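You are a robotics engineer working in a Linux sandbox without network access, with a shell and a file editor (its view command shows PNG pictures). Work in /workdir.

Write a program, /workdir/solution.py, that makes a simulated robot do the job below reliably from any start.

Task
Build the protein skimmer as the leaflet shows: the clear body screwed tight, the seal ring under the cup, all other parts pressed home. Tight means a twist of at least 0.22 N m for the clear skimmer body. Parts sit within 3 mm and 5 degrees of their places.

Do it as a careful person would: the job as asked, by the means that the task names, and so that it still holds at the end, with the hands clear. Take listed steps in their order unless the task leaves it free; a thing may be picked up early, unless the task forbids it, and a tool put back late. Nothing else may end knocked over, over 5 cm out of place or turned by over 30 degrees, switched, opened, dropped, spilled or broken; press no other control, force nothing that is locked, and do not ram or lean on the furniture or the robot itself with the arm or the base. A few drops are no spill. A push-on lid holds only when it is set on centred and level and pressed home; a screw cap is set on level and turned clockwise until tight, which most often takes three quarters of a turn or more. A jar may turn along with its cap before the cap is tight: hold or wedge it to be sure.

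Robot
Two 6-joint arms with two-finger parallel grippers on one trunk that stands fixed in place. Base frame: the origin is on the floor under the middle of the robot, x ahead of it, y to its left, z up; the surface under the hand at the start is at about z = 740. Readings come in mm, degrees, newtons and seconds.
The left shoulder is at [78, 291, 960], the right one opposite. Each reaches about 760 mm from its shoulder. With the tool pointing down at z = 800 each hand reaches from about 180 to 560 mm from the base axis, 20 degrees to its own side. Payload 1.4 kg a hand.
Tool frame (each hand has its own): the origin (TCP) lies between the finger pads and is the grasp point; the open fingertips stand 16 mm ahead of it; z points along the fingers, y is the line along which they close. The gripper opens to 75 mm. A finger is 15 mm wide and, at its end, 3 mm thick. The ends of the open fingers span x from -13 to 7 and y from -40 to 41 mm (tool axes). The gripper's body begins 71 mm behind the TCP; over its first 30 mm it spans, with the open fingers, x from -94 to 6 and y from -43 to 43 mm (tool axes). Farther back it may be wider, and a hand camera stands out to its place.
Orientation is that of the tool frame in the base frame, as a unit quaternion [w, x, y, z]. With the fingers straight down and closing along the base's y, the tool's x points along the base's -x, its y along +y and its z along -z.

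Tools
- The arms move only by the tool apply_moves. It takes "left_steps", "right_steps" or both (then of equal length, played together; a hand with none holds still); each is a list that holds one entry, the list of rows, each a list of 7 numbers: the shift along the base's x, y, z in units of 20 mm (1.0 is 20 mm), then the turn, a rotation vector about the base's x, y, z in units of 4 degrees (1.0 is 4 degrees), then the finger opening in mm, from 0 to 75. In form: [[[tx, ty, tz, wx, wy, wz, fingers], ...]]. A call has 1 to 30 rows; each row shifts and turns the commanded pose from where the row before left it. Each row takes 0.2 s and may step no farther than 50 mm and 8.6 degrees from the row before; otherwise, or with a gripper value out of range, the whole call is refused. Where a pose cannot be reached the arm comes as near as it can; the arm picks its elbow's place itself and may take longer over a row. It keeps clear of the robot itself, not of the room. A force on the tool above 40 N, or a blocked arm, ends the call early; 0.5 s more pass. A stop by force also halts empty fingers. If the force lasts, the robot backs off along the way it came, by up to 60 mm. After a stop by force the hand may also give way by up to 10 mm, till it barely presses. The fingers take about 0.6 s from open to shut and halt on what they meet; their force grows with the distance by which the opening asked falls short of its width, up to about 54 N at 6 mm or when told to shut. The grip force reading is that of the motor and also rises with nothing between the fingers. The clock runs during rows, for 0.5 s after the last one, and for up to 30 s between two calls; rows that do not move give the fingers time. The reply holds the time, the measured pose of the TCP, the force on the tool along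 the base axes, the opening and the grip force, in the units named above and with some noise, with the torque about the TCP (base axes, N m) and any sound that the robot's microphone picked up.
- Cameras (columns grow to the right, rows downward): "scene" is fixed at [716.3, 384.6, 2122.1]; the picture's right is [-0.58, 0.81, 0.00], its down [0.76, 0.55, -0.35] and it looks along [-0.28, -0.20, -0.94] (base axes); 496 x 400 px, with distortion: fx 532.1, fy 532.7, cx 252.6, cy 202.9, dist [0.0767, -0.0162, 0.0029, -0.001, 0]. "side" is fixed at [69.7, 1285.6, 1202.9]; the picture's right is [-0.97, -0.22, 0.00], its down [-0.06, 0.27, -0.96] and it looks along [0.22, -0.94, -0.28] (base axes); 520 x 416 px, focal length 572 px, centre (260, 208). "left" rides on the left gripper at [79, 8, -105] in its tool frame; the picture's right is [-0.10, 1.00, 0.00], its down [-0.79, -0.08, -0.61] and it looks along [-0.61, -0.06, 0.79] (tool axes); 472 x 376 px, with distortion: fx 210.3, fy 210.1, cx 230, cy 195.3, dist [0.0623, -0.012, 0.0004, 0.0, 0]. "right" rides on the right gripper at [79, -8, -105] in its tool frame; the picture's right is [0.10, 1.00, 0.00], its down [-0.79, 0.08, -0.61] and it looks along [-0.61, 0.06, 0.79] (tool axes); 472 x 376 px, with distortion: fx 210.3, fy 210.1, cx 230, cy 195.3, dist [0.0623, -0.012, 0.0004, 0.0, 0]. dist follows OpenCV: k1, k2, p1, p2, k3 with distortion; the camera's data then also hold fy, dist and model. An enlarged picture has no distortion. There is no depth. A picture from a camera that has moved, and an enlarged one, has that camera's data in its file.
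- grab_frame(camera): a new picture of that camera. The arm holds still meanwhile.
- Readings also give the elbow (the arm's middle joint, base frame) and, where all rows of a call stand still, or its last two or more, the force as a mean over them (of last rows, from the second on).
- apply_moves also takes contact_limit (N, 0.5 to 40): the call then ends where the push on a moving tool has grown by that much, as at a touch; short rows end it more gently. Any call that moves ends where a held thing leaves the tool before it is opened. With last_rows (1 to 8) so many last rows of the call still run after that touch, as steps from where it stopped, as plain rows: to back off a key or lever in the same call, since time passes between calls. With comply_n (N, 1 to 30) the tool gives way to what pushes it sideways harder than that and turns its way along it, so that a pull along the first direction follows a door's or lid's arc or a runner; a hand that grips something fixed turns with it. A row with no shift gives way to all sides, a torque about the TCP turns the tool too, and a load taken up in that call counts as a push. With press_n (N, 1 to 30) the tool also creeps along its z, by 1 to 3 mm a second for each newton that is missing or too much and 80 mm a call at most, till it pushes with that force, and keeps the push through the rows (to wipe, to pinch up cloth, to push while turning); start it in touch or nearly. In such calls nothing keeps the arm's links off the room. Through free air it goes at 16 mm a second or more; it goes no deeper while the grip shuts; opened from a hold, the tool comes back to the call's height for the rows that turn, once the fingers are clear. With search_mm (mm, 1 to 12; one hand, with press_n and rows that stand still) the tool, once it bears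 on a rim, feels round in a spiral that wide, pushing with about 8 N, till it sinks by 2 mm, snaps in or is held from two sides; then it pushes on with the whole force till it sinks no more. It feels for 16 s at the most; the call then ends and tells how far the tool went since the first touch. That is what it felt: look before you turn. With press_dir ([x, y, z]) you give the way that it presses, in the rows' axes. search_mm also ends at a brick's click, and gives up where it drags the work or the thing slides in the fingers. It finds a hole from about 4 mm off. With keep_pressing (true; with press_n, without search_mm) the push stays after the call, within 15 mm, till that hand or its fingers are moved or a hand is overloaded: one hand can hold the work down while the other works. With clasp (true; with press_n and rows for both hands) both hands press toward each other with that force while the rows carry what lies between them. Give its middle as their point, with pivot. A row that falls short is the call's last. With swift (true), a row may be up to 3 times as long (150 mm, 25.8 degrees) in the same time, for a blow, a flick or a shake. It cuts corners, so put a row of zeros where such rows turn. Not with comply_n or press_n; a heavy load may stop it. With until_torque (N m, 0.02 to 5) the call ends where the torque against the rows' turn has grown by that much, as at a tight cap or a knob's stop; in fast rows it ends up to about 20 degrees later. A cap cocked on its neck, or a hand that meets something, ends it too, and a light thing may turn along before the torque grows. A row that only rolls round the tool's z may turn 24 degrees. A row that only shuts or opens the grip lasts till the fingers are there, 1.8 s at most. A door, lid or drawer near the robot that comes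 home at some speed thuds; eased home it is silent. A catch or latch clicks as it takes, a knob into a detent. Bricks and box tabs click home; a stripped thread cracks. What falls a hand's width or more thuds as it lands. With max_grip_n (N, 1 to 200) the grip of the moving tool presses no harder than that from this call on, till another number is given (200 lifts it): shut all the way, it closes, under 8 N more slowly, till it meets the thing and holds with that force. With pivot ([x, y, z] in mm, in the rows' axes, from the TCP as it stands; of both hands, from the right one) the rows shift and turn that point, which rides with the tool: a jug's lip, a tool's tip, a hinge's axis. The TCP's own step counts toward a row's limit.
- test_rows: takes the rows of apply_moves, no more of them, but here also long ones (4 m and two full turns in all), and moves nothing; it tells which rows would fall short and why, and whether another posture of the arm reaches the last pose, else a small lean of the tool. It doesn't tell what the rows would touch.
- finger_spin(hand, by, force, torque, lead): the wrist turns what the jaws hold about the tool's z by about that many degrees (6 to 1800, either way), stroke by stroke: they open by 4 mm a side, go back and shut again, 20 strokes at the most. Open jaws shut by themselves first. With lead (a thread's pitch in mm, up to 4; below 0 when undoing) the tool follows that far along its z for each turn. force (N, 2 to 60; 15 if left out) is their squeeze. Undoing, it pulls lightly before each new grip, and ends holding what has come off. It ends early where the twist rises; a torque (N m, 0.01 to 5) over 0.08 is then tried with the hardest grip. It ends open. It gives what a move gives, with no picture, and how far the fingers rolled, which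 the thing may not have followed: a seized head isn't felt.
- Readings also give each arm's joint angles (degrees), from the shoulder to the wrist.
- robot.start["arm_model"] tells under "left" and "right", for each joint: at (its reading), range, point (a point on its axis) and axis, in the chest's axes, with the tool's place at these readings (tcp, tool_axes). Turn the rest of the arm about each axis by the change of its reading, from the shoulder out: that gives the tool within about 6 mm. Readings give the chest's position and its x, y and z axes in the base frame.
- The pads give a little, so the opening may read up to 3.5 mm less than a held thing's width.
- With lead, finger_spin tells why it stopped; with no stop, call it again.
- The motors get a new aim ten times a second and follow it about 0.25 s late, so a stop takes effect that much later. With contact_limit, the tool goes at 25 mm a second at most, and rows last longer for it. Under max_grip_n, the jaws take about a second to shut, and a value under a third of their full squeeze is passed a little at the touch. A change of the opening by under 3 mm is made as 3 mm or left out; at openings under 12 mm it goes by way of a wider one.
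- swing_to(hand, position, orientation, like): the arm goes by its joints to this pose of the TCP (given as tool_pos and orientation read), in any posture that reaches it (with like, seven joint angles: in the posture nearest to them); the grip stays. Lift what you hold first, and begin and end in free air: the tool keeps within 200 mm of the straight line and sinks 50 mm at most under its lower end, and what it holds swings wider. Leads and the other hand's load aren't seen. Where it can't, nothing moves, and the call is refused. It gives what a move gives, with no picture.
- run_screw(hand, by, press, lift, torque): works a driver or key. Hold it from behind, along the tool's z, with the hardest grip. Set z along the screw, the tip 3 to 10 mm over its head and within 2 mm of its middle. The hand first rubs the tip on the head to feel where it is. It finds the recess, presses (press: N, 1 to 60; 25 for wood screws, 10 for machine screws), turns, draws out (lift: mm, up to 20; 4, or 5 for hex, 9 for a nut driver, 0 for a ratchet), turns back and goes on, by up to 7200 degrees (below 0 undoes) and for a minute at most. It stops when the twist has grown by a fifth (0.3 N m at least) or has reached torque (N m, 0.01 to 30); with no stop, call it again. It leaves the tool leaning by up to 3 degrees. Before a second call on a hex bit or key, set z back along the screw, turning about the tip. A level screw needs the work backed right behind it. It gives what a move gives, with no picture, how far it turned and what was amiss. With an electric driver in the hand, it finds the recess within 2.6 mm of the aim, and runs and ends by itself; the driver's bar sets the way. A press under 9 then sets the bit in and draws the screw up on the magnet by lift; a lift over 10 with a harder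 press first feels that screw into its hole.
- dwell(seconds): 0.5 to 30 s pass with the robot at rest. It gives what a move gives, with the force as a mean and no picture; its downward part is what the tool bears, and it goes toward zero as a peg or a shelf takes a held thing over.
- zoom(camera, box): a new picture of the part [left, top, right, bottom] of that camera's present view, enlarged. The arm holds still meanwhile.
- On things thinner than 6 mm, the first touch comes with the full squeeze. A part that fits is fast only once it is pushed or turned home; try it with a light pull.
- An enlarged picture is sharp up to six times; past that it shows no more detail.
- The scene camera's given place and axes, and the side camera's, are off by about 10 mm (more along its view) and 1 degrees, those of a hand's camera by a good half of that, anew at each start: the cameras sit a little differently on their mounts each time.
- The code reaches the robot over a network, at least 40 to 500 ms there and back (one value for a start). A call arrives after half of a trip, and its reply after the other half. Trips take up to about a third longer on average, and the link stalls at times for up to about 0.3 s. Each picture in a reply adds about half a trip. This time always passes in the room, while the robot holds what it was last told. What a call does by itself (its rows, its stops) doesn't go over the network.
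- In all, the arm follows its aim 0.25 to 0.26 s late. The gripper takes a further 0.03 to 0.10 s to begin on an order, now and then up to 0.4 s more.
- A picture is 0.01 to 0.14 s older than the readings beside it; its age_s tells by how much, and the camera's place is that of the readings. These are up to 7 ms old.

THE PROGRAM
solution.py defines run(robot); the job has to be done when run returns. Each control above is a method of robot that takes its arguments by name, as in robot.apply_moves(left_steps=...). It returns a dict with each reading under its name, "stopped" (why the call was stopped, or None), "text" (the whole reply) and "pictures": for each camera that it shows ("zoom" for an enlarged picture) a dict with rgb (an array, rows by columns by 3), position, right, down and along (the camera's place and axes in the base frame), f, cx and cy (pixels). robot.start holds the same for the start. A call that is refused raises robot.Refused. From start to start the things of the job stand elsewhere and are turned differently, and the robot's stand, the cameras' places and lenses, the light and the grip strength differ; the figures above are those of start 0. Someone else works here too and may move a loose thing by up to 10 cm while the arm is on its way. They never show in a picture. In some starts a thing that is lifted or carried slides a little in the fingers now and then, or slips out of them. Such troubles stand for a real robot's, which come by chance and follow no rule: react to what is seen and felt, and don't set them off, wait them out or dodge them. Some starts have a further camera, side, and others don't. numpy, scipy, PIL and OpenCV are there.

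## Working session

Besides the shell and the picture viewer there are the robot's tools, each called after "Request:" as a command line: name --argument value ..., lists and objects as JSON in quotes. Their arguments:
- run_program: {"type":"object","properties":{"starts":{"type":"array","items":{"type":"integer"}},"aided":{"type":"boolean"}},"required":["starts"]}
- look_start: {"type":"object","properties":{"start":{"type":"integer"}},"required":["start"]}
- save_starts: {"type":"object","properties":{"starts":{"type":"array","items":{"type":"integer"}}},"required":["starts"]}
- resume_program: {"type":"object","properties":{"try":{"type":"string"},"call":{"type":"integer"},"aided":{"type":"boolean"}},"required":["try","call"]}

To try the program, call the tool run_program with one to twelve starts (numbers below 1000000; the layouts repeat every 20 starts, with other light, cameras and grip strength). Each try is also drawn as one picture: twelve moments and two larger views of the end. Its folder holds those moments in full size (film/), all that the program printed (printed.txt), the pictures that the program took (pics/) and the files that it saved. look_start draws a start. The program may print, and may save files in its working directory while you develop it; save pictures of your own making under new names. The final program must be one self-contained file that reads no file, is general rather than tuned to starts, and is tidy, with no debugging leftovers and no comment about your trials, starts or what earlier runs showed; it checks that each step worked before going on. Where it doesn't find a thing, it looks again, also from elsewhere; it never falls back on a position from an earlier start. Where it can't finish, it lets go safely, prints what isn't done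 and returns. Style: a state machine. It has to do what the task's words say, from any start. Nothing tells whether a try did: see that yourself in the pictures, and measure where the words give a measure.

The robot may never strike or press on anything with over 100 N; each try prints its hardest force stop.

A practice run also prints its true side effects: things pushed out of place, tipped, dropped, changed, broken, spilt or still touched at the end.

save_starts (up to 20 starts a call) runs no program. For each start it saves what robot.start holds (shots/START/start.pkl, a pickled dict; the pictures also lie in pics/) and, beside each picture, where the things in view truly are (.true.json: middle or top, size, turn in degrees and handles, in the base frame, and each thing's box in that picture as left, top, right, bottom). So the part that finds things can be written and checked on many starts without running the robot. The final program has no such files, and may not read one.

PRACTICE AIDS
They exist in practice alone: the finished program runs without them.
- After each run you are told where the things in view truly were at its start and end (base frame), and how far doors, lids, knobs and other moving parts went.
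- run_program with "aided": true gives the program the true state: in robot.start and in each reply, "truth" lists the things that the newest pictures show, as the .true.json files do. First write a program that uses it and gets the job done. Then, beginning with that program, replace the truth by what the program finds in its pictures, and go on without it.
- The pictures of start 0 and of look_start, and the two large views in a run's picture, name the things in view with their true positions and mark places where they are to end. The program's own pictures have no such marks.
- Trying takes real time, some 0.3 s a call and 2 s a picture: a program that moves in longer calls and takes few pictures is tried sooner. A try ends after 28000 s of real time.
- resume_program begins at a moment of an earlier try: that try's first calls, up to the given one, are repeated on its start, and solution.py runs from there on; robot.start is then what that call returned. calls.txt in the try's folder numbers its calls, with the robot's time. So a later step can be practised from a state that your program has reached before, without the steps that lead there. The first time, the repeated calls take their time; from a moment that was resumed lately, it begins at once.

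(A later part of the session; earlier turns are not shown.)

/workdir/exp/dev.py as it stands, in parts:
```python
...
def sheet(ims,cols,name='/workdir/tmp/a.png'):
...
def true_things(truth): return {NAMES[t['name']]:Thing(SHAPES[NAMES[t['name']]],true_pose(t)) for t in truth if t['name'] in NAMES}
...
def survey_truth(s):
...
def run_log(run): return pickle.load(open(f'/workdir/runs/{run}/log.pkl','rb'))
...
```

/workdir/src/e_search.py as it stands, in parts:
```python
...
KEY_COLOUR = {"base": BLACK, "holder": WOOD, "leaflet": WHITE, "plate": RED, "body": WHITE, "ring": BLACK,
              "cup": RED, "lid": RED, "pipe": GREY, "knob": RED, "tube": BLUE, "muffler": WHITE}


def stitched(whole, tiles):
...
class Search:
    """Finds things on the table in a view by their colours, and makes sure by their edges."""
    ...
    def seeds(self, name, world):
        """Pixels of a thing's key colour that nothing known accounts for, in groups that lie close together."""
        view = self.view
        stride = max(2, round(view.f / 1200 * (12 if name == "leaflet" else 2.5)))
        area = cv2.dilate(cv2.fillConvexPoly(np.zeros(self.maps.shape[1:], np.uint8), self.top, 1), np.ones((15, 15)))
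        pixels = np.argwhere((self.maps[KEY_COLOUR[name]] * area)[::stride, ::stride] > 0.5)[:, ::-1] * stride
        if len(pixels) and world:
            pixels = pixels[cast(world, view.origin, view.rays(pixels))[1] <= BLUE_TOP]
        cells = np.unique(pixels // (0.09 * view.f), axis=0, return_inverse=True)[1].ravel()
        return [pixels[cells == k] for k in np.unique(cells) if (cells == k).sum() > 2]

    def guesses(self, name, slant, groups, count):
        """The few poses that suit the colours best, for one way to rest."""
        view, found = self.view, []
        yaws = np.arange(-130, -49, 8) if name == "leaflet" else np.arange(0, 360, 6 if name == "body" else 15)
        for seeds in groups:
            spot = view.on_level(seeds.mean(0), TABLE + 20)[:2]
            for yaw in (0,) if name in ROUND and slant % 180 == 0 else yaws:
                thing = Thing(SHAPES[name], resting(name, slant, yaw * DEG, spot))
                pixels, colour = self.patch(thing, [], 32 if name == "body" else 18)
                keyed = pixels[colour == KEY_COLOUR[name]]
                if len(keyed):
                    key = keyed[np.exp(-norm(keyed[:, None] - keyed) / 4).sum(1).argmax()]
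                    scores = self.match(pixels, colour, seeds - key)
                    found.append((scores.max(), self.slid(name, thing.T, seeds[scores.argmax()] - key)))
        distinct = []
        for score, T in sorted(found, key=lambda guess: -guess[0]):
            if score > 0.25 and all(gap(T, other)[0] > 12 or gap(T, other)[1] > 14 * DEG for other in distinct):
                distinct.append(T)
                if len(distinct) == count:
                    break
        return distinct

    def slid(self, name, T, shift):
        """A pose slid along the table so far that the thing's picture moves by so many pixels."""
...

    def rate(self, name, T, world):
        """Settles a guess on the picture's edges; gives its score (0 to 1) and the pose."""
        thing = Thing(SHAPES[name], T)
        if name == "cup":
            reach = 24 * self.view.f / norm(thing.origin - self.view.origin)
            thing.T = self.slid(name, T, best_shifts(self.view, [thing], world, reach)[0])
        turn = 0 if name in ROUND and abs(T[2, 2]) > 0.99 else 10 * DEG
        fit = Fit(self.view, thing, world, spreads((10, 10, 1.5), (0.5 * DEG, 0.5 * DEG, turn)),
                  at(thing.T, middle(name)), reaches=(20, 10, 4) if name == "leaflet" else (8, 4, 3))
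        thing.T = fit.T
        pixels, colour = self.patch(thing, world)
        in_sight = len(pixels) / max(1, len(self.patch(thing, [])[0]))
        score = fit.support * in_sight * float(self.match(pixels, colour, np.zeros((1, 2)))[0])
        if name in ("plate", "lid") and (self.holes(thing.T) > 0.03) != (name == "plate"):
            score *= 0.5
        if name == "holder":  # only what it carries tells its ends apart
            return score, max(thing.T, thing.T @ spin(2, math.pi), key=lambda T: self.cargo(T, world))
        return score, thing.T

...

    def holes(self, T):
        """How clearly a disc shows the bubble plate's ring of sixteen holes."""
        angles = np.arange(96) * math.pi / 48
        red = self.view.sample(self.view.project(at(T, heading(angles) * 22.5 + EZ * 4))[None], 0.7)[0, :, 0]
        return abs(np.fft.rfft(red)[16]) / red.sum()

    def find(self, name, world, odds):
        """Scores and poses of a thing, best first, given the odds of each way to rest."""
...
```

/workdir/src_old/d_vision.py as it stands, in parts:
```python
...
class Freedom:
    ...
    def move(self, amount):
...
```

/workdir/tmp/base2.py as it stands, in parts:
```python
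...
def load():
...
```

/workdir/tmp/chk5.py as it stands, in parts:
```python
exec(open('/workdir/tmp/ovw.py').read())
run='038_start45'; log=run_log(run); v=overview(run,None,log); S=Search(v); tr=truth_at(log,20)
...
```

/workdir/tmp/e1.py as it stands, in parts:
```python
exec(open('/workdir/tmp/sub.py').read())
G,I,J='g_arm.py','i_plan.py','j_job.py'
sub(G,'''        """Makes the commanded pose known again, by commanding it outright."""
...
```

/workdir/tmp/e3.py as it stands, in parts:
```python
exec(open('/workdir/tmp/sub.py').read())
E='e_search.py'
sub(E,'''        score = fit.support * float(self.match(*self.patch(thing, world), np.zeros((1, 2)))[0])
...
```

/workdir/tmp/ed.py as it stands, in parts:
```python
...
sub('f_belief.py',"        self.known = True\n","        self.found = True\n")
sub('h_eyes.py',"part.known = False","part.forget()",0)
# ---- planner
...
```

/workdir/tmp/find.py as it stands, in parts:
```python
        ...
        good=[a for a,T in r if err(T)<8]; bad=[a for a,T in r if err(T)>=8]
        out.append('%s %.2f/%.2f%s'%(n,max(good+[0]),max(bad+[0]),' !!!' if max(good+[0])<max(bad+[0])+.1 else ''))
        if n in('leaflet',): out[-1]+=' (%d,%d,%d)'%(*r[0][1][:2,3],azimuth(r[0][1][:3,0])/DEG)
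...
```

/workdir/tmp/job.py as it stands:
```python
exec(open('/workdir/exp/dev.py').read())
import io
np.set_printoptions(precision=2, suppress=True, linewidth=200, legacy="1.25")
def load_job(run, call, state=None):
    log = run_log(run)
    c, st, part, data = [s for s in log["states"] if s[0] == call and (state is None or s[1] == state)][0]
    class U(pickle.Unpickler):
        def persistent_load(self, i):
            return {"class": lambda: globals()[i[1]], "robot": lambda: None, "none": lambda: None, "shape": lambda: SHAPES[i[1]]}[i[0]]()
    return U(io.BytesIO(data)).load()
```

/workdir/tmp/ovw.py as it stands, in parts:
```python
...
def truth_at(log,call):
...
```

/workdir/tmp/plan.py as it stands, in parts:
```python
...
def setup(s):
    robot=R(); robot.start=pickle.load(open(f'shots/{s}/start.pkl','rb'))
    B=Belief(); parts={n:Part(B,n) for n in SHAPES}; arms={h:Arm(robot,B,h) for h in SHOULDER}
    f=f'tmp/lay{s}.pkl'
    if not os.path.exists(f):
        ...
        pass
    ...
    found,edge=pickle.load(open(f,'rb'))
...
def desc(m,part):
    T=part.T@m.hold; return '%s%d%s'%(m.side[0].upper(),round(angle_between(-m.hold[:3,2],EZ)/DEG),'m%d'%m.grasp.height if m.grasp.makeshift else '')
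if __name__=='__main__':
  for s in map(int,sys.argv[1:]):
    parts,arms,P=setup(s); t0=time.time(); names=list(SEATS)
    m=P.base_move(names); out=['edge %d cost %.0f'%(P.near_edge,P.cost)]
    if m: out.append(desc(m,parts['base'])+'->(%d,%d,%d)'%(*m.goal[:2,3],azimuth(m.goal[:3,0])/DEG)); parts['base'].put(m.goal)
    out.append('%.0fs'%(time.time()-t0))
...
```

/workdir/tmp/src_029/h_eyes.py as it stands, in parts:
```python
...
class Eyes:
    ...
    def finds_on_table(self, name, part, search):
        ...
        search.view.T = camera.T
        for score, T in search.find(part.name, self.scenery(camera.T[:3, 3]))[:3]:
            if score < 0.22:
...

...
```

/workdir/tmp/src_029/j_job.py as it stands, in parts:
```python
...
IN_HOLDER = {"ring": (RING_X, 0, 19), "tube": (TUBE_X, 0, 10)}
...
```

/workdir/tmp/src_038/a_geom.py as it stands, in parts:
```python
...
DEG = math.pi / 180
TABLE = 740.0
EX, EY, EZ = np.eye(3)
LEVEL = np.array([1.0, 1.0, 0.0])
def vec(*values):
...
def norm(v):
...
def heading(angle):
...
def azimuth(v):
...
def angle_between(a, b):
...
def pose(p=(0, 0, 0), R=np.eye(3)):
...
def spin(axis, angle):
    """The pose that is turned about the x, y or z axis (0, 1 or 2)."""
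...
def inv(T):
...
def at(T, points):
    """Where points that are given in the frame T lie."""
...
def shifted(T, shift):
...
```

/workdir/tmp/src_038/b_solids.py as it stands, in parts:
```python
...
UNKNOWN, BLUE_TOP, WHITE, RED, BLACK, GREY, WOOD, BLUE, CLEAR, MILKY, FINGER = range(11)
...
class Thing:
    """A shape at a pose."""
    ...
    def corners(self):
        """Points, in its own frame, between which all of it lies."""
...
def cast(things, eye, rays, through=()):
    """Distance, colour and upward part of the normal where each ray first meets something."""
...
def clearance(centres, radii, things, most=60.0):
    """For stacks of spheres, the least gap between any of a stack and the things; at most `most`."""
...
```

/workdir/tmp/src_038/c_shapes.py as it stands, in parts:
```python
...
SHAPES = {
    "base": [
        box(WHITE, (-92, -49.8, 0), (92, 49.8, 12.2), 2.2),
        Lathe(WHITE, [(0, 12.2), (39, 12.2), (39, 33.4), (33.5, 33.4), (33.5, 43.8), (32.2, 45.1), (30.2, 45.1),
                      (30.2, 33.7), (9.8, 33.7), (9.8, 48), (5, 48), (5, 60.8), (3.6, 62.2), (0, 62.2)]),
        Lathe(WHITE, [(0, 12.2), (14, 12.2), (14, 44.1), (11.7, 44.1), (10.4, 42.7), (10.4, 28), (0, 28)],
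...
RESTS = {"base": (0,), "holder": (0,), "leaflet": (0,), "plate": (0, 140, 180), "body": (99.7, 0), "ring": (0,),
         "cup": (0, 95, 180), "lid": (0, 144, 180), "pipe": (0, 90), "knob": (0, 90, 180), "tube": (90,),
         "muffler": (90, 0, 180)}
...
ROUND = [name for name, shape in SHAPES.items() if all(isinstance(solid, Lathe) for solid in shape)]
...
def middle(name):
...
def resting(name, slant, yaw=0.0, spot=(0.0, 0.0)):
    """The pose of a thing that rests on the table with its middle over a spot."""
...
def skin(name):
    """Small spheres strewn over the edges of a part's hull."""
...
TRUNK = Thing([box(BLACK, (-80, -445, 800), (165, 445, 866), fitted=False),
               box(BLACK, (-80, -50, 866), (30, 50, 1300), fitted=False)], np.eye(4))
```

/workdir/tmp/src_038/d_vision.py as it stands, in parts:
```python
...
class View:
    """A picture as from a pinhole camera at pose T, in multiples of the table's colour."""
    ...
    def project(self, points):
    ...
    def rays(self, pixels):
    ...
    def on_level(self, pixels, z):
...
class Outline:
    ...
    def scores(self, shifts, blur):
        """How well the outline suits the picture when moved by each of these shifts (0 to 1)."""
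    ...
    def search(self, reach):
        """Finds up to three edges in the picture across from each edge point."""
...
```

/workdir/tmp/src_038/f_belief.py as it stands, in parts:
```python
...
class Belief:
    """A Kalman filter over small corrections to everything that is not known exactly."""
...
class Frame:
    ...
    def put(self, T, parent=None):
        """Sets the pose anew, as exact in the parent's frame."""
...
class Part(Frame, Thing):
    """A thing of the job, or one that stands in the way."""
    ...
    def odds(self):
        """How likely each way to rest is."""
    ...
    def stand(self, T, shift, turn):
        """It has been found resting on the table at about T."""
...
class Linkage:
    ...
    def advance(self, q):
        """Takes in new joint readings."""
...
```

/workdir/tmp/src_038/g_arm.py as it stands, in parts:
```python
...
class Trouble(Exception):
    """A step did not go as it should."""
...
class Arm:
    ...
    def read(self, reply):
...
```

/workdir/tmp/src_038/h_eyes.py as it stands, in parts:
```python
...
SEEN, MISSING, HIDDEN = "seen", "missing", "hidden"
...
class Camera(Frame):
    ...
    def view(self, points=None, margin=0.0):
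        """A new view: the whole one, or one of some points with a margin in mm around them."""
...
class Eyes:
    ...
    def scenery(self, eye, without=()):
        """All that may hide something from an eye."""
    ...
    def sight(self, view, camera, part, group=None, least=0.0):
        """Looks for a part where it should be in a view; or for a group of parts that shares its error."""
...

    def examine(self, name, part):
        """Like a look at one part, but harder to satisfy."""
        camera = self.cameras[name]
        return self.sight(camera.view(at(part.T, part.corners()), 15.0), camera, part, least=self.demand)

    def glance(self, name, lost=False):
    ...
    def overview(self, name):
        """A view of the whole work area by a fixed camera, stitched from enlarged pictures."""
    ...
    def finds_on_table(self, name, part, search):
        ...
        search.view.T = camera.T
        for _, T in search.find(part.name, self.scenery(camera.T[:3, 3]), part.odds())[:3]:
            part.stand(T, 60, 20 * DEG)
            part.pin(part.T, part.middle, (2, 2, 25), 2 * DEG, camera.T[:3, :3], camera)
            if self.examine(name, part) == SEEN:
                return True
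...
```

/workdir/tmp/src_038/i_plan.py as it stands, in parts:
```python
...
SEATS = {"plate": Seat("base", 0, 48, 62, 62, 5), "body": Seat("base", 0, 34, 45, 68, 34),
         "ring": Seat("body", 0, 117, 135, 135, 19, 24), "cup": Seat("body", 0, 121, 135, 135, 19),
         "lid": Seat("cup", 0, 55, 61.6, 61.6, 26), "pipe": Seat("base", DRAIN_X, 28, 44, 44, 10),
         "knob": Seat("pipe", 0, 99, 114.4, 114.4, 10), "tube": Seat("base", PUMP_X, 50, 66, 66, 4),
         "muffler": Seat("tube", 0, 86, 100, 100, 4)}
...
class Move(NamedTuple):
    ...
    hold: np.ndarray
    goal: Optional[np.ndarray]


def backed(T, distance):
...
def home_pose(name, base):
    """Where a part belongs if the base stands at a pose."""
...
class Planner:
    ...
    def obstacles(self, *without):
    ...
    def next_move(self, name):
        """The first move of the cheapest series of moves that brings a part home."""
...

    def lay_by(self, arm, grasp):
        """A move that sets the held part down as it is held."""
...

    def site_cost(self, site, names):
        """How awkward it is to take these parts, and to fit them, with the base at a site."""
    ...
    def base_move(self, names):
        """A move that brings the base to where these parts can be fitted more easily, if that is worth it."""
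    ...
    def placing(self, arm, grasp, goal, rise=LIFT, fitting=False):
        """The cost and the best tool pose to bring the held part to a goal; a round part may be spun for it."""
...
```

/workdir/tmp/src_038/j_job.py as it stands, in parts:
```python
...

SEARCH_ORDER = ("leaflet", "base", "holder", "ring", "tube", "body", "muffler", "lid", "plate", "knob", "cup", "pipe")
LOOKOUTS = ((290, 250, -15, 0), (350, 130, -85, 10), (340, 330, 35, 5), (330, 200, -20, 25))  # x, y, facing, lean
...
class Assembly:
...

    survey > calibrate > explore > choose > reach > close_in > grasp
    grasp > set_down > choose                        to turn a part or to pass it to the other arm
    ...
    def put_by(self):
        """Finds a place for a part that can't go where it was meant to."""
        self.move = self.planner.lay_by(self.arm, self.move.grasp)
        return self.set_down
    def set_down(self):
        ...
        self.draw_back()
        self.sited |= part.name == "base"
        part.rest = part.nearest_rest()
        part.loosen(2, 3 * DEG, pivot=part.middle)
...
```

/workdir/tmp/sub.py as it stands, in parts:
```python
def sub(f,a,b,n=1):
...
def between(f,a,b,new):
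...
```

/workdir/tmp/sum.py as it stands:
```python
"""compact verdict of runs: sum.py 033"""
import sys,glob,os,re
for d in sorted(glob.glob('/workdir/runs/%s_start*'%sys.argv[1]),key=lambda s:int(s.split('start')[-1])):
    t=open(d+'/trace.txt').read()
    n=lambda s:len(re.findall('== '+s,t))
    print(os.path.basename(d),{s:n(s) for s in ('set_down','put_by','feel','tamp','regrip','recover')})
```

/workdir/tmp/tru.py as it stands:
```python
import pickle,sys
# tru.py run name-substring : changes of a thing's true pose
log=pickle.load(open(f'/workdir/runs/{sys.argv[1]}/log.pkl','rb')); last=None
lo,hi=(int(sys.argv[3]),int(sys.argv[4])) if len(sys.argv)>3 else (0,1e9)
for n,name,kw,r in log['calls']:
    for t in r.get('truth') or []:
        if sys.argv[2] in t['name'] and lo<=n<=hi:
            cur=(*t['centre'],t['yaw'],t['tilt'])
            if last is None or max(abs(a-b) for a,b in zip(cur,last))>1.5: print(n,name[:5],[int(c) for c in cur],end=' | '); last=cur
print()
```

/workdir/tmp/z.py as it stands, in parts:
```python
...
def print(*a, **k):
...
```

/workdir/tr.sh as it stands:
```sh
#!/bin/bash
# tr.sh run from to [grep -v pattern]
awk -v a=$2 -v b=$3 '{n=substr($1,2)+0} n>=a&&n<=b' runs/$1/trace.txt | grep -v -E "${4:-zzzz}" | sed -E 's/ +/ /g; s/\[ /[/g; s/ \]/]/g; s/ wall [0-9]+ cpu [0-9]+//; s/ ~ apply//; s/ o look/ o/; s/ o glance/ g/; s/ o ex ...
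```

View /workdir/tmp/a.png

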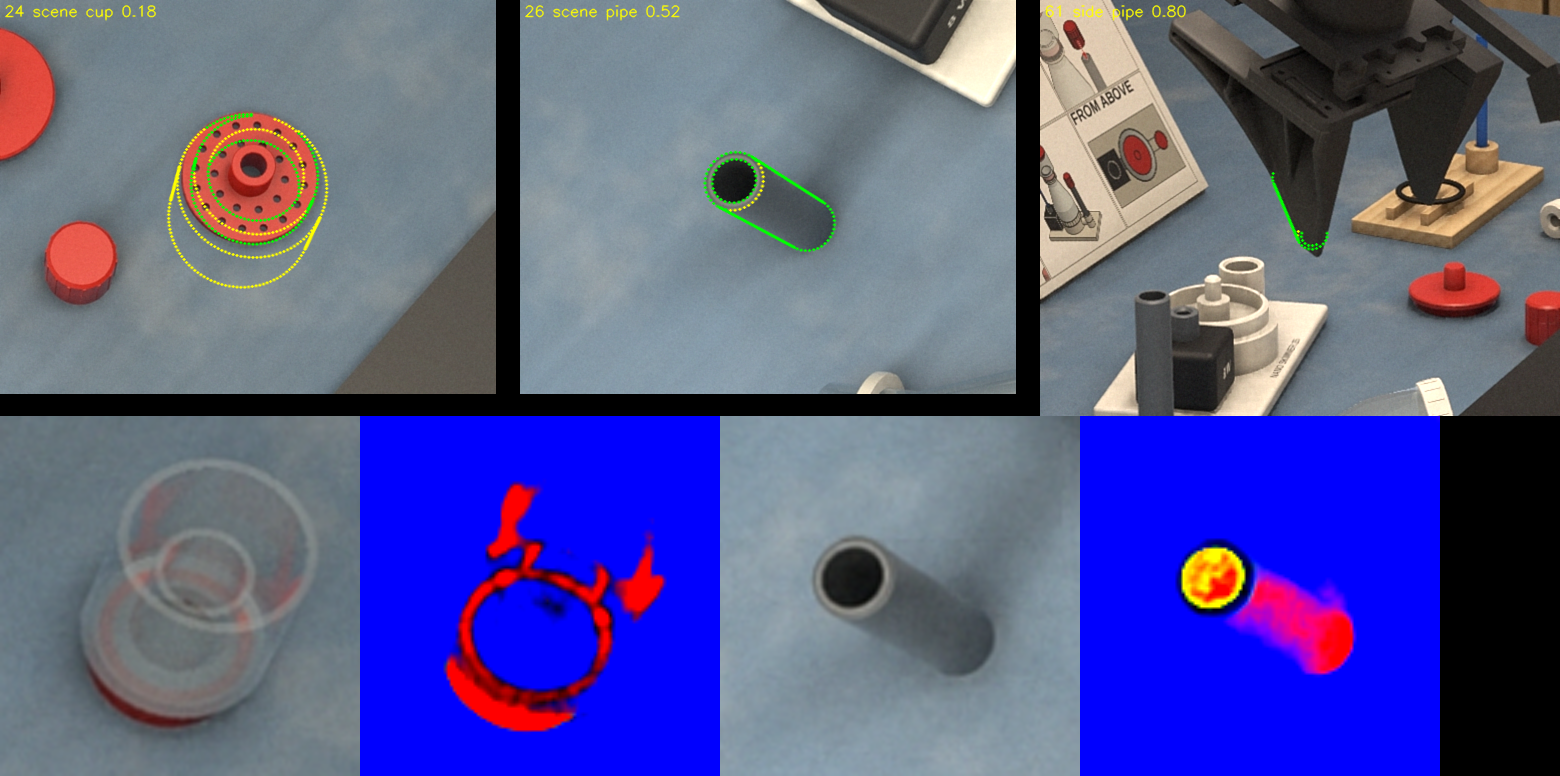

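```bash
cd /workdir && export OMP_NUM_THREADS=1 && for r in 036_start25 037_start37 037_start39 038_start50; do echo -n "$r: "; ./tr.sh $r 5 90 | grep -E " x .*(cup|pipe)" | tr '\n' ' '; echo; done; cat > tmp/e4.py <<'P'
exec(open('/workdir/tmp/sub.py').read())
E,H,I,J='e_search.py','h_eyes.py','i_plan.py','j_job.py'
sub(J,'"muffler", "lid", "plate", "knob"','"muffler", "plate", "lid", "knob"')
sub(E,'''(self.holes(thing.T) > 0.03)''','''(self.holes(thing.T, DISC_TOPS[name]) > 0.03)''')
sub(E,'''if name in ("plate", "lid") and''','''if name in DISC_TOPS and''')
sub(E,'''    def holes(self, T):''','''    def holes(self, T, top):''')
sub(E,'''* 22.5 + EZ * 4))''','''* 22.5 + EZ * top))''')
sub(E,'''"muffler": WHITE}
''','''"muffler": WHITE}
DISC_TOPS = {"plate": 4.0, "lid": 9.3}  # two red discs that only the plate's holes tell apart
''')
sub(E,'''        if len(pixels) and world:
            pixels = pixels[cast(world, view.origin, view.rays(pixels))[1] <= BLUE_TOP]
''','''        for beside in 3 * heading(np.arange(4) * 90 * DEG)[:, :2]:
            if len(pixels):
                pixels = pixels[cast(world, view.origin, view.rays(pixels + beside))[1] <= BLUE_TOP]
''')
sub(E,'''                    found.append((scores.max(), self.slid(name, thing.T, seeds[scores.argmax()] - key)))
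''','''                    found += [(scores[k], self.slid(name, thing.T, seeds[k] - key))
                              for k in np.argsort(-scores)[:math.ceil(24 / len(yaws))]]
''')
sub(E,'''        for seeds in groups:
            spot = view.on_level(seeds.mean(0), TABLE + 20)[:2]
            for yaw in (0,) if name in ROUND and slant % 180 == 0 else yaws:
''','''        if name in ROUND and slant % 180 == 0:
            yaws = [0]
        for seeds in groups:
            spot = view.on_level(seeds.mean(0), TABLE + 20)[:2]
            for yaw in yaws:
''')
sub(H,'''    def examine(self, name, part):
        """Like a look at one part, but harder to satisfy."""
        camera = self.cameras[name]
        return self.sight(camera.view(at(part.T, part.corners()), 15.0), camera, part, least=self.demand)
''','''    def examine(self, name, part, credit=0.0):
        """Like a look at one part, but harder to satisfy, unless other signs speak for it."""
        camera = self.cameras[name]
        return self.sight(camera.view(at(part.T, part.corners()), 15.0), camera, part, least=self.demand - credit)
''')
sub(H,'''        for _, T in search.find(''','''        for score, T in search.find(''')
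sub(H,'''camera.T[:3, :3], camera)
            if self.examine(name, part) == SEEN:''','''camera.T[:3, :3], camera)
            if self.examine(name, part, score - 0.3) == SEEN:''')
P
python3 tmp/e4.py; cat > tmp/marg.py <<'P'
# margins of the first search under camera errors: worst true score / best false score
exec(open('/workdir/tmp/ovw.py').read())
rng=np.random.default_rng(1); ONLY=os.environ.get('ONLY','').split(); N=int(os.environ.get('N',3))
for run in sys.argv[1:]:
    f=f'tmp/ov_{run}.pkl'
    if run.isdigit():
        v=View(pickle.load(open(f'tmp/mos{run}.pkl','rb'))); tr={n:t.T for n,t in true_things(survey_truth(int(run)).values()).items()}; W0=[TRUNK]
    else:
        log=run_log(run); tr={n:t.T for n,t in truth_at(log,20).items()}
        if not os.path.exists(f):
            v=overview(run,None,log); pickle.dump(dict(rgb=v.rgb,f=v.f,cx=v.centre[0],cy=v.centre[1],position=v.origin,right=v.T[:3,0],down=v.T[:3,1],along=v.T[:3,2]),open(f,'wb'))
        v=View(pickle.load(open(f,'rb')))
        job=load_job(run,[s[0] for s in log['states'] if s[1]=='calibrate'][0],'calibrate')
        for p in job.parts.values(): p.found=False
        W0=job.eyes.scenery(v.origin)
    res=collections.defaultdict(list); rgb,centre=v.rgb,v.centre; t0=time.time()
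    for k in range(N):
      dx,dy=(0,0) if k==0 else rng.integers(0,90,2)
      v=View(dict(rgb=cv2.copyMakeBorder(rgb,int(dy),0,int(dx),0,cv2.BORDER_CONSTANT),f=v.f,cx=centre[0]+dx,cy=centre[1]+dy,position=v.origin+rng.normal(0,3,3),right=v.T[:3,0],down=v.T[:3,1],along=v.T[:3,2])); S=Search(v)
      W=list(W0); off=None
      for n in SEARCH_ORDER:
        if n in IN_HOLDER: W.append(Thing(SHAPES[n],H@pose(IN_HOLDER[n]))); continue
        r=S.find(n,W,Part(Belief(),n).odds())
        if n in tr:
            t=tr[n]; tm=at(t,middle(n))
            ok=[norm(at(T,middle(n))-tm-(0 if off is None else off))<(70 if off is None else 30) and angle_between(T[:3,2],t[:3,2])<40*DEG for s,T in r]
        else: ok=[k==0 for k in range(len(r))]
        good=[x for x,o in zip(r,ok) if o]; bad=[x for x,o in zip(r,ok) if not o]
        T=good[0][1] if good else tr[n] if n in tr else None
        if n=='base': off=at(T,middle(n))-tm
        if n=='holder': H=T
        if T is not None: W.append(Thing(SHAPES[n],shifted(T,rng.normal(0,.7,3)*LEVEL)))
        if n in tr and n!='leaflet': res[n].append((good[0][0] if good else 0,bad[0][0] if bad else 0))
    out=[(n,)+min(x,key=lambda g:g[0]-g[1]) for n,x in res.items()]
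    print(run[-7:],'%.0fs'%((time.time()-t0)/N),*['%s %.2f/%.2f'%o for o in out if o[1]<0.45 or o[1]<1.5*o[2]],flush=True)
P
(timeout 570 python3 tmp/marg.py 038_start{36,40,41,42,43,44} 0 1 2 3 4 5 6 7 8 9 > tmp/p0.txt 2>&1 &  timeout 570 python3 tmp/marg.py 038_start{45,46,47,48,49,50} 10 11 12 13 14 15 16 17 18 19 > tmp/p1.txt 2>&1; wait); cat tmp/p0.txt tmp/p1.txt
```

```text
036_start25: 
037_start37: [24] x scene cup!missing 0.20/0/267/1.0 [25] x scene cup!missing 0.20/1/271/2.1 [26] x scene pipe 0.95/0/122/1.9 [55] x side cup 0.84/1/185/8.9 [75] x scene cup 0.93/3/194/8.3 [76] x scene pipe 0.94/0/123/1.7 
037_start39: [25] x scene cup 0.94/0/218/0.8 [26] x scene pipe!missing 0.50/0/160/0.8 [27] x scene pipe!missing 0.58/0/101/0.3 [28] x scene pipe!missing 0.60/0/94/0.2 [57] x side pipe 0.84/1/209/2.7 
038_start50: [24] x scene cup!missing 0.26/0/174/0.7 [25] x scene pipe 0.67/0/142/1.6 [53] x side cup 0.83/0/254/1.6 
start36 9s
start40 14s muffler 0.68/0.45
start41 11s
start42 26s
start43 12s
start44 16s cup 0.00/0.00
0 8s
1 22s
2 8s muffler 0.69/0.57
3 14s
4 13s
5 10s
6 21s
start45 8s
start46 14s
start47 11s
start48 9s
start49 20s
start50 15s
10 9s
11 20s
12 17s
13 15s
14 9s
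15 12s
16 8s
17 15s
```

```bash
cd /workdir && export OMP_NUM_THREADS=1 && cat > tmp/cupc.py <<'P'
exec(open('/workdir/tmp/ovw.py').read())
ims=[]
for run in [str(k) for k in range(20)]+['038_start%d'%k for k in (36,*range(40,51))]:
    if run.isdigit(): v=View(pickle.load(open(f'tmp/mos{run}.pkl','rb'))); tr={n:t.T for n,t in true_things(survey_truth(int(run)).values()).items()}
    else: v=View(pickle.load(open(f'tmp/ov_{run}.pkl','rb'))); tr={n:t.T for n,t in truth_at(run_log(run),20).items()}
    S=Search(v); T=tr['cup']
    best=max((S.rate('cup',shifted(T,vec(a,b,0)),[TRUNK]) for a in (-30,0,30) for b in (-30,0,30)),key=lambda r:r[0]); T=best[1]
    mm=norm(T[:3,3]-v.origin)/v.f; u=v.project(at(T,middle('cup')))
    px=np.argwhere(S.maps[RED]>0.5)[:,::-1]; px=px[norm(px-u)*mm<48]
    print(run[-2:],'%.2f'%best[0],len(px),' '.join('%.0f'%(norm(px.mean(0)-v.project(at(T,EZ*h)))*mm) for h in (0,15,30)),'box',' '.join('%.0f'%(norm((px.min(0)+px.max(0))/2-v.project(at(T,EZ*h)))*mm) for h in (0,15,30)),end=' | ')
    u=u.astype(int); sl=np.s_[u[1]-50:u[1]+50,u[0]-50:u[0]+50]
    ims.append(np.vstack([np.clip(v.rgb*(150/v.table.max()),0,255).astype(np.uint8)[sl],(S.maps[[RED,WHITE,BLUE_TOP]].transpose(1,2,0)*255).astype(np.uint8)[sl]]))
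sheet(ims,16)
P
python3 tmp/cupc.py
```

```text
0 0.61 496 11 7 10 box 10 7 10 | 1 0.58 697 18 14 9 box 17 12 7 | 2 0.61 643 9 2 7 box 12 4 5 | 3 0.49 703 21 15 9 box 22 16 10 | 4 0.58 592 12 3 7 box 20 10 1 | 5 0.52 592 14 7 2 box 17 10 3 | 6 0.57 756 23 17 12 box 19 13 8 | 7 0.59 721 15 12 9 box 11 8 6 | 8 0.52 522 24 17 11 box 16 10 5 | 9 0.55 637 19 14 7 box 13 7 1 | 10 0.62 511 7 3 5 box 10 6 3 | 11 0.69 645 4 4 3 box 3 2 2 | 12 0.53 578 20 14 8 box 18 12 5 | 13 0.60 550 16 9 2 box 19 12 5 | 14 0.65 805 18 12 7 box 17 12 6 | 15 0.60 641 15 11 7 box 10 6 1 | 16 0.52 746 17 12 7 box 16 11 6 | 17 0.61 682 14 6 6 box 20 11 2 | 18 0.52 801 18 13 8 box 16 11 6 | 19 0.57 587 16 7 2 box 18 10 4 | 36 0.58 727 19 13 7 box 18 12 6 | 40 0.68 804 14 6 2 box 19 11 4 | 41 0.59 786 10 7 5 box 13 9 6 | 42 0.55 1050 18 14 10 box 9 5 1 | 43 0.68 793 17 14 10 box 10 7 3 | 44 0.64 705 8 1 10 box 18 9 1 | 45 0.63 1173 11 2 8 box 19 10 2 | 46 0.58 738 18 12 6 box 17 11 5 | 47 0.64 945 12 6 4 box 14 7 1 | 48 0.56 721 15 10 4 box 16 10 4 | 49 0.52 899 15 10 5 box 10 6 3 | 50 0.50 648 19 11 3 box 19 11 3 | 
```

View /workdir/tmp/a.png

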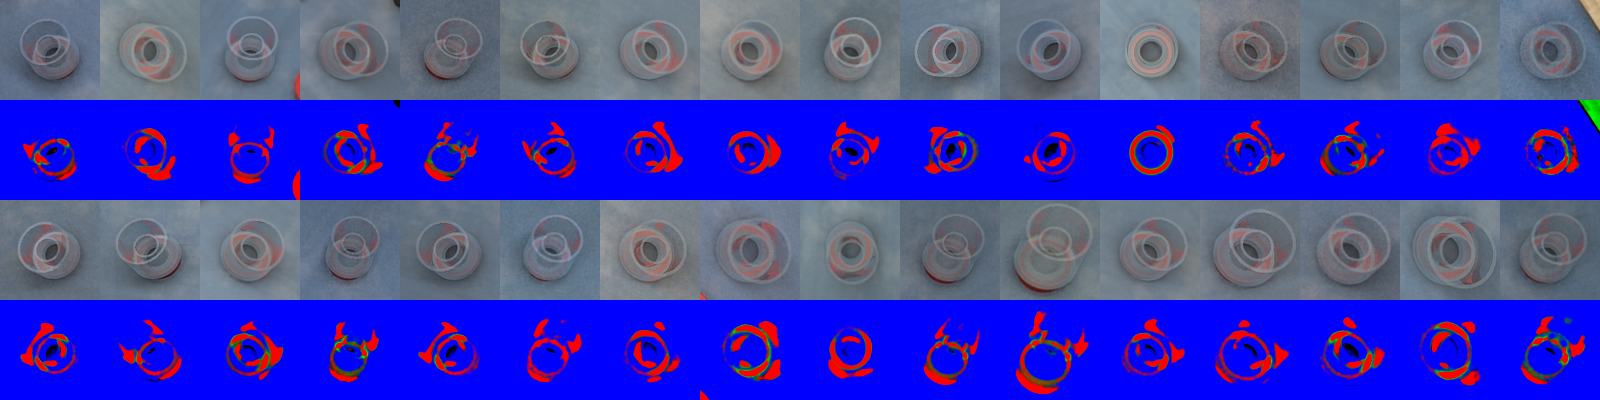

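```bash
cd /workdir && export OMP_NUM_THREADS=1 && cat > tmp/e5.py <<'P'
exec(open('/workdir/tmp/sub.py').read())
E,H,I,J='e_search.py','h_eyes.py','i_plan.py','j_job.py'
sub(E,'''                    found += [(scores[k], self.slid(name, thing.T, seeds[k] - key))
                              for k in np.argsort(-scores)[:math.ceil(24 / len(yaws))]]
''','''                    T = self.slid(name, thing.T, seeds[scores.argmax()] - key)
                    if name == "cup" and not slant:  # its red collar shows all over its milky wall
                        T = self.amid(name, T, np.vstack(groups))
                    found.append((scores.max(), T))
''')
sub(E,'''    def rate(self, name, T, world):''','''    def amid(self, name, T, pixels):
        """A pose slid to the middle of those pixels that are near it."""
        near = 50 * self.view.f / norm(T[:3, 3] - self.view.origin)
        for _ in range(3):
            away = pixels - self.view.project(at(T, middle(name)))
            T = self.slid(name, T, away[norm(away) <= max(near, norm(away).min())].mean(0))
        return T

    def rate(self, name, T, world):''')
between(I,'    def lay_by(self','    def site_cost(','''    def lay_by(self, arm, move):
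        """A move that sets the held part down as it is held; best where it was meant to go, if that is still free."""
        name, things = arm.held.name, self.obstacles()
        stages = self.stages(name, things)
        if move.goal is not None and clearance(at(move.goal, skin(name)[:, :3]), 2.0, things) > 10:
            stages.append(move.goal)
        costs = [self.placing(arm, move.grasp, T)[0] + 3.0 * (T[2, 2] < 0.9) - 5.0 * (T is move.goal) for T in stages]
        if min(costs, default=np.inf) == np.inf:
            raise Trouble(f"there is no place to set the {name} down")
        return move._replace(hold=inv(arm.held.local), goal=stages[np.argmin(costs)])

''')
sub(J,'self.planner.lay_by(self.arm, self.move.grasp)','self.planner.lay_by(self.arm, self.move)')
P
python3 tmp/e5.py; cat > tmp/plan2.py <<'P'
src=open('/workdir/tmp/plan.py').read(); exec(src[:src.index("if __name__")])
for s in map(int,sys.argv[1:]):
    parts,arms,P=setup(s); names=list(SEATS); out=[]
    for k in range(4):
        c=P.site_cost(parts['base'].T,names); m=P.base_move(names); out.append('%.0f'%c)
        if not m: break
        out.append('(%d,%d,%d)'%(*m.goal[:2,3],azimuth(m.goal[:3,0])/DEG)); parts['base'].put(shifted(m.goal,vec(2,-2,0)))
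    print(s,*out,end=' | ',flush=True)
P
(timeout 570 python3 tmp/plan2.py $(seq 0 19) > tmp/p0.txt 2>&1 &  timeout 570 python3 tmp/marg.py 038_start{44,45,50} 7 8 9 18 19 > tmp/p1.txt 2>&1; wait); cat tmp/p0.txt; echo; cat tmp/p1.txt
```

```text
0 23 | 1 29 (360,-20,119) 25 | 2 25 | 3 37 (345,80,0) 24 | 4 35 (390,-80,90) 31 | 5 36 (330,120,119) 24 | 6 25 | 7 90 (330,-140,90) 25 | 8 81 (360,-20,45) 24 | 9 28 | 10 27 (300,-60,75) 22 | 11 52 (315,40,90) 26 | 12 115 (465,100,-105) 90 (465,100,-105) 90 (465,100,-105) 90 (465,100,-105) | 13 102 (315,-60,90) 22 | 14 21 | 15 34 (345,-80,90) 27 | 16 29 (315,100,75) 22 | 17 32 (360,-40,119) 27 | 18 86 (450,100,105) 35 | 19 157 (375,-40,90) 42 | 
start44 17s
start45 9s
start50 15s
7 14s
8 18s
9 13s
18 10s
19 15s
```

```bash
cd /workdir && ./tr.sh 038_start50 150 166 | cut -c1-170; ./tr.sh 038_start50 217 226 | cut -c1-170;  python3 tmp/tru.py 038_start50 body 150 235 | tail -12; ./tr.sh 038_start49 463 470 | cut -c1-220; python3 tmp/sum.py 038
```

```text
[150] l 8 [357 220.9 902.9] F [-2.4 1 -1.1] M [0.05 0 -0.01] w 55.10 0 
[151] l 8 [358.1 219.5 903.7] F [0.3 0.6 0.2] M [0.07 0.04 -0.02] w 55.10 0.10 
[152] o left body 0.73/0/216/0.6
[153] l 8 [358.5 219.4 884.2] F [-0.3 0.2 1.3] M [0.02 0.02 0] w 55.10 0.10 
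[153] == close_in body left [266.68 -34 0.09]
[154] l 8 [358 219.2 879.4] F [2.2 -1.4 1] M [0.06 0 0.04] w 55.10 0 
[155] o left body 0.76/1/204/0.6
[155] truth [357, 225, 808] 0 135 [740, 875] base [347, -40, 773] 75 0
[155] == grasp body left [266.68 -34 0.1]
[156] l 2 [357.8 219 879] F [-1.2 0.3 0.5] M [0.01 0 -0.01] w 36.90 54.70 
[157] l 8 [358.5 218.4 920.3] F [0.3 -0.5 -1.9] M [0 -0.02 -0.03] w 36.90 54.70 
[158] o left fingers 0.95/0/89/0.5; body 0.77/0/78/0.7
[158] truth [358, 223, 848] 0 135 [781, 916] base [347, -40, 773] 75 0
[158] == line_up body left [264.69 7.31 0.34]
[159] l 15 [331.8 107.8 965] F [3.4 -1.4 0.6] M [-0.05 0.03 -0.02] w 0 42.70 stopped in row 5 (left hand): the held thing left the tool; the comman 
[159] line_up: the body has slipped out of the fingers
[159] truth [217, 26, 772] 100 9 [706, 838] base [347, -40, 773] 75 0
[159] == recover body left [157.77 50.18 0.45]
[160] ~ swing l 0 [332.3 108 965.4] F [-0.4 0.6 -2.6] M [0.05 -0.06 0.04] w 0 42.30 
[160] truth [214, 25, 771] 100 8 [706, 837] base [347, -40, 773] 75 0
[160] == get_clear body left [157.77 50.18 0.45]
[161] l 2 [332 107.5 965.4] F [0.3 0.3 -1.5] M [0.01 0.02 -0.01] w 54.90 0.10 
[162] l 8 [333.4 108.3 1011.1] F [-5.2 2.2 -2.7] M [-0.03 -0.04 0.03] w 54.90 0.10 
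[162] truth [214, 25, 771] 100 8 [706, 837] base [347, -40, 773] 75 0
[162] == survey body left [157.77 50.18 0.45]
[163] l 14 [151.1 522.5 1022.5] F [1.4 3 3] M [0 0.05 0.07] w 54.90 0.10 
[164] x scene leaflet 0.95/1/302/4.1
[165] x scene base 0.71/0/745/0.9
[166] x scene holder 0.96/0/298/2.5
[217] r 8 [488.1 -322.7 884] F [0.5 1 1.1] M [-0.01 0.04 -0.06] w 55.10 0.10 
[217] == close_in body right [317.23 -33.69 0.13]
[218] r 8 [488.5 -321.3 879.6] F [0.7 0.3 0.6] M [-0.04 0.02 0.02] w 55.10 0.10 
[219] o right body 0.76/0/202/0.5
[219] truth [487, -323, 808] 0 -149 [740, 875] base [347, -40, 773] 75 0
[219] == grasp body right [317.18 -33.69 0.12]
[220] r 2 [488 -321.2 878.1] F [0.9 -0.8 1.4] M [0.08 0.07 -0.01] w 36.10 54.70 
[221] r 8 [485.9 -321.6 918.8] F [3.6 0.5 -0.9] M [-0.03 -0.02 -0.02] w 36.10 54.50 
[222] o right fingers 0.88/0/92/0.2; body 0.92/0/77/0.5
[222] truth [484, -323, 847] 1 -149 [779, 915] base [347, -40, 773] 75 0
[222] == line_up body right [316.51 6.97 0.48]
[223] r 15 [436.7 -138.1 971.6] F [0.4 0 -0.1] M [0.04 -0.01 0] w 0 40.50 stopped in row 7 (right hand): the held thing left the tool; the comma 
[223] line_up: the body has slipped out of the fingers
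[223] truth [470, -30, 773] 100 -61 [708, 837] base [347, -40, 773] 75 0
[223] == recover body right [138.73 60.34 4.82]
[224] ~ swing r 0 [434.7 -138.3 971.7] F [6.8 3.4 2.5] M [-0.02 0.01 0.03] w 0 40.80 
[224] truth [464, -25, 771] 100 -57 [706, 837] base [347, -40, 773] 75 0
[224] == get_clear body right [138.73 60.34 4.82]
[225] r 2 [434.6 -138.7 971.2] F [0 -0.5 0.3] M [-0.01 -0.01 0] w 55.40 0.10 
[226] r 4 [428.3 -137.5 996.7] F [-1.5 -1.7 -0.6] M [0 -0.05 0.04] w 55.40 0.10 
[226] truth [464, -25, 771] 100 -57 [706, 837] base [347, -40, 773] 75 0
[226] == survey body right [138.73 60.34 4.82]
150 apply [357, 225, 808, 135, 0] | 157 apply [358, 223, 848, 135, 0] | 159 apply [217, 26, 772, 9, 100] | 160 swing [214, 25, 771, 8, 100] | 199 apply [215, 25, 809, 8, 99] | 201 apply [486, -287, 893, -138, 12] | 202 apply [492, -325, 848, -150, 1] | 205 apply [492, -322, 819, -149, 1] | 206 apply [484, -322, 813, -150, 1] | 207 apply [485, -323, 815, -149, 0] | 208 apply [486, -323, 808, -149, 0] | 221 apply [484, -323, 847, -149, 1] | 223 apply [470, -30, 773, -61, 100] | 224 swing [464, -25, 771, -57, 100] | 
[463] o right knob 0.97/1/190/1.0
[464] r 1 [205 27.2 820.3] F [-1.3 -2.5 0.8] M [-0.01 0.03 0.01] w 45.20 0 
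[465] o right knob 0.95/1/229/0.7
[466] r 8 [201.4 23.6 796.9] F [-1 -2.6 1.3] M [-0.03 0.01 0.01] w 45.20 0 
[467] r 8 [201.8 27.2 799.6] F [1.1 0.3 0.7] M [-0.05 0 -0.01] w 45.20 0 
[468] o right knob 0.95/1/231/0.7
[469] r 8 [201.6 27.9 797.7] F [0.1 -0.1 0.3] M [-0.04 0 0.01] w 45.20 0.20 ["right hand out of reach, approached as far as the arm can: row 3 (row 3: the arm would meet the robot's body; short by 3.0
[469] reach: the right arm was stopped: out of reach
[469] truth [196, 15, 754] 0 -162 [740, 767] base [285, -36, 773] 73 0
[469] == recover knob right [109.69 -127.11 0.04]
[470] ~ swing r 0 [201.5 27 797.9] F [-1.6 -3.7 0.3] M [0.07 -0.06 0.02] w 45.20 0.10 
[470] truth [196, 15, 754] 0 -162 [740, 767] base [285, -36, 773] 73 0
[470] == get_clear knob right [109.69 -127.11 0.04]
038_start36 {'set_down': 2, 'put_by': 0, 'feel': 0, 'tamp': 0, 'regrip': 3, 'recover': 1}
038_start40 {'set_down': 1, 'put_by': 0, 'feel': 0, 'tamp': 0, 'regrip': 3, 'recover': 10}
038_start41 {'set_down': 2, 'put_by': 0, 'feel': 0, 'tamp': 0, 'regrip': 7, 'recover': 0}
038_start42 {'set_down': 3, 'put_by': 0, 'feel': 0, 'tamp': 0, 'regrip': 3, 'recover': 0}
038_start43 {'set_down': 4, 'put_by': 0, 'feel': 0, 'tamp': 0, 'regrip': 3, 'recover': 0}
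038_start44 {'set_down': 1, 'put_by': 0, 'feel': 0, 'tamp': 0, 'regrip': 3, 'recover': 0}
038_start45 {'set_down': 7, 'put_by': 1, 'feel': 0, 'tamp': 0, 'regrip': 3, 'recover': 1}
038_start46 {'set_down': 2, 'put_by': 0, 'feel': 0, 'tamp': 0, 'regrip': 3, 'recover': 1}
038_start47 {'set_down': 3, 'put_by': 0, 'feel': 0, 'tamp': 1, 'regrip': 3, 'recover': 0}
038_start48 {'set_down': 2, 'put_by': 0, 'feel': 0, 'tamp': 0, 'regrip': 6, 'recover': 1}
038_start49 {'set_down': 4, 'put_by': 0, 'feel': 0, 'tamp': 0, 'regrip': 4, 'recover': 1}
038_start50 {'set_down': 5, 'put_by': 0, 'feel': 0, 'tamp': 0, 'regrip': 3, 'recover': 2}
```

```bash
cd /workdir && export OMP_NUM_THREADS=1 && cat > tmp/e6.py <<'P'
exec(open('/workdir/tmp/sub.py').read())
E,H,I,J='e_search.py','h_eyes.py','i_plan.py','j_job.py'
sub(I,'''    goal: Optional[np.ndarray]
''','''    goal: Optional[np.ndarray]
    stopgap: bool = False  # the goal is only a place to be rid of the part
''')
sub(I,'''        return move._replace(hold=inv(arm.held.local), goal=stages[np.argmin(costs)])
''','''        goal = stages[np.argmin(costs)]
        return move if goal is move.goal else move._replace(goal=goal, stopgap=True)
''')
sub(J,'''        self.sited |= part.name == "base"
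''','''        if part.name == "base":
            self.sited = not self.move.stopgap
''')
P
python3 tmp/e6.py; cat > tmp/errs.py <<'P'
exec(open('/workdir/tmp/job.py').read())
out=[]
for d in sorted(glob.glob('runs/03[78]_start*')):
    run=d[5:]; log=run_log(run); s=log['states'][-1]; job=load_job(run,s[0],s[1]); out.append({k:a.linkage.errors for k,a in job.arms.items()})
pickle.dump(out,open('tmp/errs.pkl','wb'))
E=np.array([e[k] for e in out for k in e]); print((E[:,:6]/DEG).std(0),(E[:,:6]/DEG).mean(0))
L=[pickle.load(open(f'tmp/lay{s}.pkl','rb')) for s in range(20)]
for n in L[0][0]:
    P=np.array([at(f[n],middle(n))[:2]-(e,0) for f,e in L]); c=[clearance(at(f[n],skin(n)[:,:3]),0.,[Thing(SHAPES[m],T) for m,T in f.items() if m!=n and m not in IN_HOLDER],200) for f,e in L]
    print(n,P.min(0),P.max(0),'%.0f'%min(c))
P
python3 tmp/errs.py; cat > tmp/synth.py <<'P'
src=open('/workdir/tmp/plan.py').read(); exec(src[:src.index("if __name__")])
L=[pickle.load(open(f'tmp/lay{s}.pkl','rb')) for s in range(20)]; ERR=pickle.load(open('tmp/errs.pkl','rb'))
def synth(seed):
    rng=np.random.default_rng(seed); parts,arms,P=setup(seed%20); edge=P.near_edge
    for k,a in arms.items():
        a.linkage.errors[:16]=ERR[rng.integers(len(ERR))][k][:16]; a.linkage.advance(a.q)
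    if seed>=1000: return parts,arms,P,rng
    placed=[parts['leaflet']]
    for n in ('base','holder','body','cup','lid','plate','pipe','knob','muffler'):
        while True:
            f,e=L[rng.integers(20)]; spot=at(f[n],middle(n))[:2]+(edge-e,0)+rng.uniform(-25,25,2)
            T=resting(n,RESTS[n][0],(rng.uniform(-122,-55) if n=='holder' else rng.uniform(0,360))*DEG,spot); sk=at(T,skin(n)[:,:3])
            if sk[:,0].min()>edge+25 and clearance(sk,0.,placed)>28: break
        parts[n].stand(T,1,DEG); placed.append(parts[n])
    for n,p in IN_HOLDER.items(): parts[n].put(parts['holder'].T@pose(p))
    return parts,arms,P,rng
if __name__=='__main__':
  for s in map(int,sys.argv[1:]):
    parts,arms,P,rng=synth(s); names=list(SEATS)
    m=P.base_move(names); out=['edge %d cost %.0f'%(P.near_edge,P.cost)]
    if m:
        out.append(desc(m,parts['base'])+'->(%d,%d,%d)'%(*m.goal[:2,3],azimuth(m.goal[:3,0])/DEG))
        parts['base'].put(shifted(m.goal,rng.normal(0,2.5,3)*LEVEL)@spin(2,rng.normal(0,1.5)*DEG))
    for n in names:
        o=n+':'
        for k in range(6):
            try: m=P.next_move(n)
            except Trouble as e: o+='FAIL'; break
            o+=desc(m,parts[n])+('>' if m.goal is not None else '')
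            if m.goal is None: break
            parts[n].put(m.goal)
        else: o+='FAILloop'
        parts[n].put(home_pose(n,parts['base'].T)); out.append(o)
    print(s,*out,flush=True)
P
./dev.sh ''; cp -r src tmp/src_039; nohup python3 tmp/synth.py $(seq 0 159) $(seq 1000 1059) > tmp/s0.txt 2>&1 &
sleep 45; cat tmp/s0.txt
```

```text
[0.4  0.32 0.24 2.04 1.66 2.15] [ 0.07  0.63  0.26 -0.06  0.02  0.66]
leaflet [ 459.57 -178.76] [556.24 215.04] 26
base [111.58 -97.94] [319.65 137.34] 28
holder [ 128.06 -325.94] [359.02 -79.36] 22
body [ 94.76 -57.17] [416.46 530.88] 25
muffler [  19.72 -545.06] [375.21 -56.86] 30
lid [  49.64 -454.45] [401.51 175.64] 25
plate [  46.72 -122.04] [368.47 473.69] 36
knob [ 26.58 -79.62] [402.36 368.91] 28
cup [  90.15 -607.16] [ 377.58 -126.  ] 25
pipe [ 88.78 229.28] [383.68 485.8 ] 29
ring [ 118.93 -299.51] [373.68 -49.41] 0
tube [ 118.49 -371.77] [ 352.72 -131.27] -0
0 edge 144 cost 20 R0->(315,-20,59) plate:L0 body:L110>L60>R0 ring:R0 cup:R10 lid:R10 pipe:L10 knob:L0 tube:R10 muffler:R50
1 edge 248 cost 24 R0->(315,-60,90) plate:L0 body:L50>L0 ring:R20 cup:R10 lid:R10 pipe:L10 knob:L0 tube:R10 muffler:R50
```

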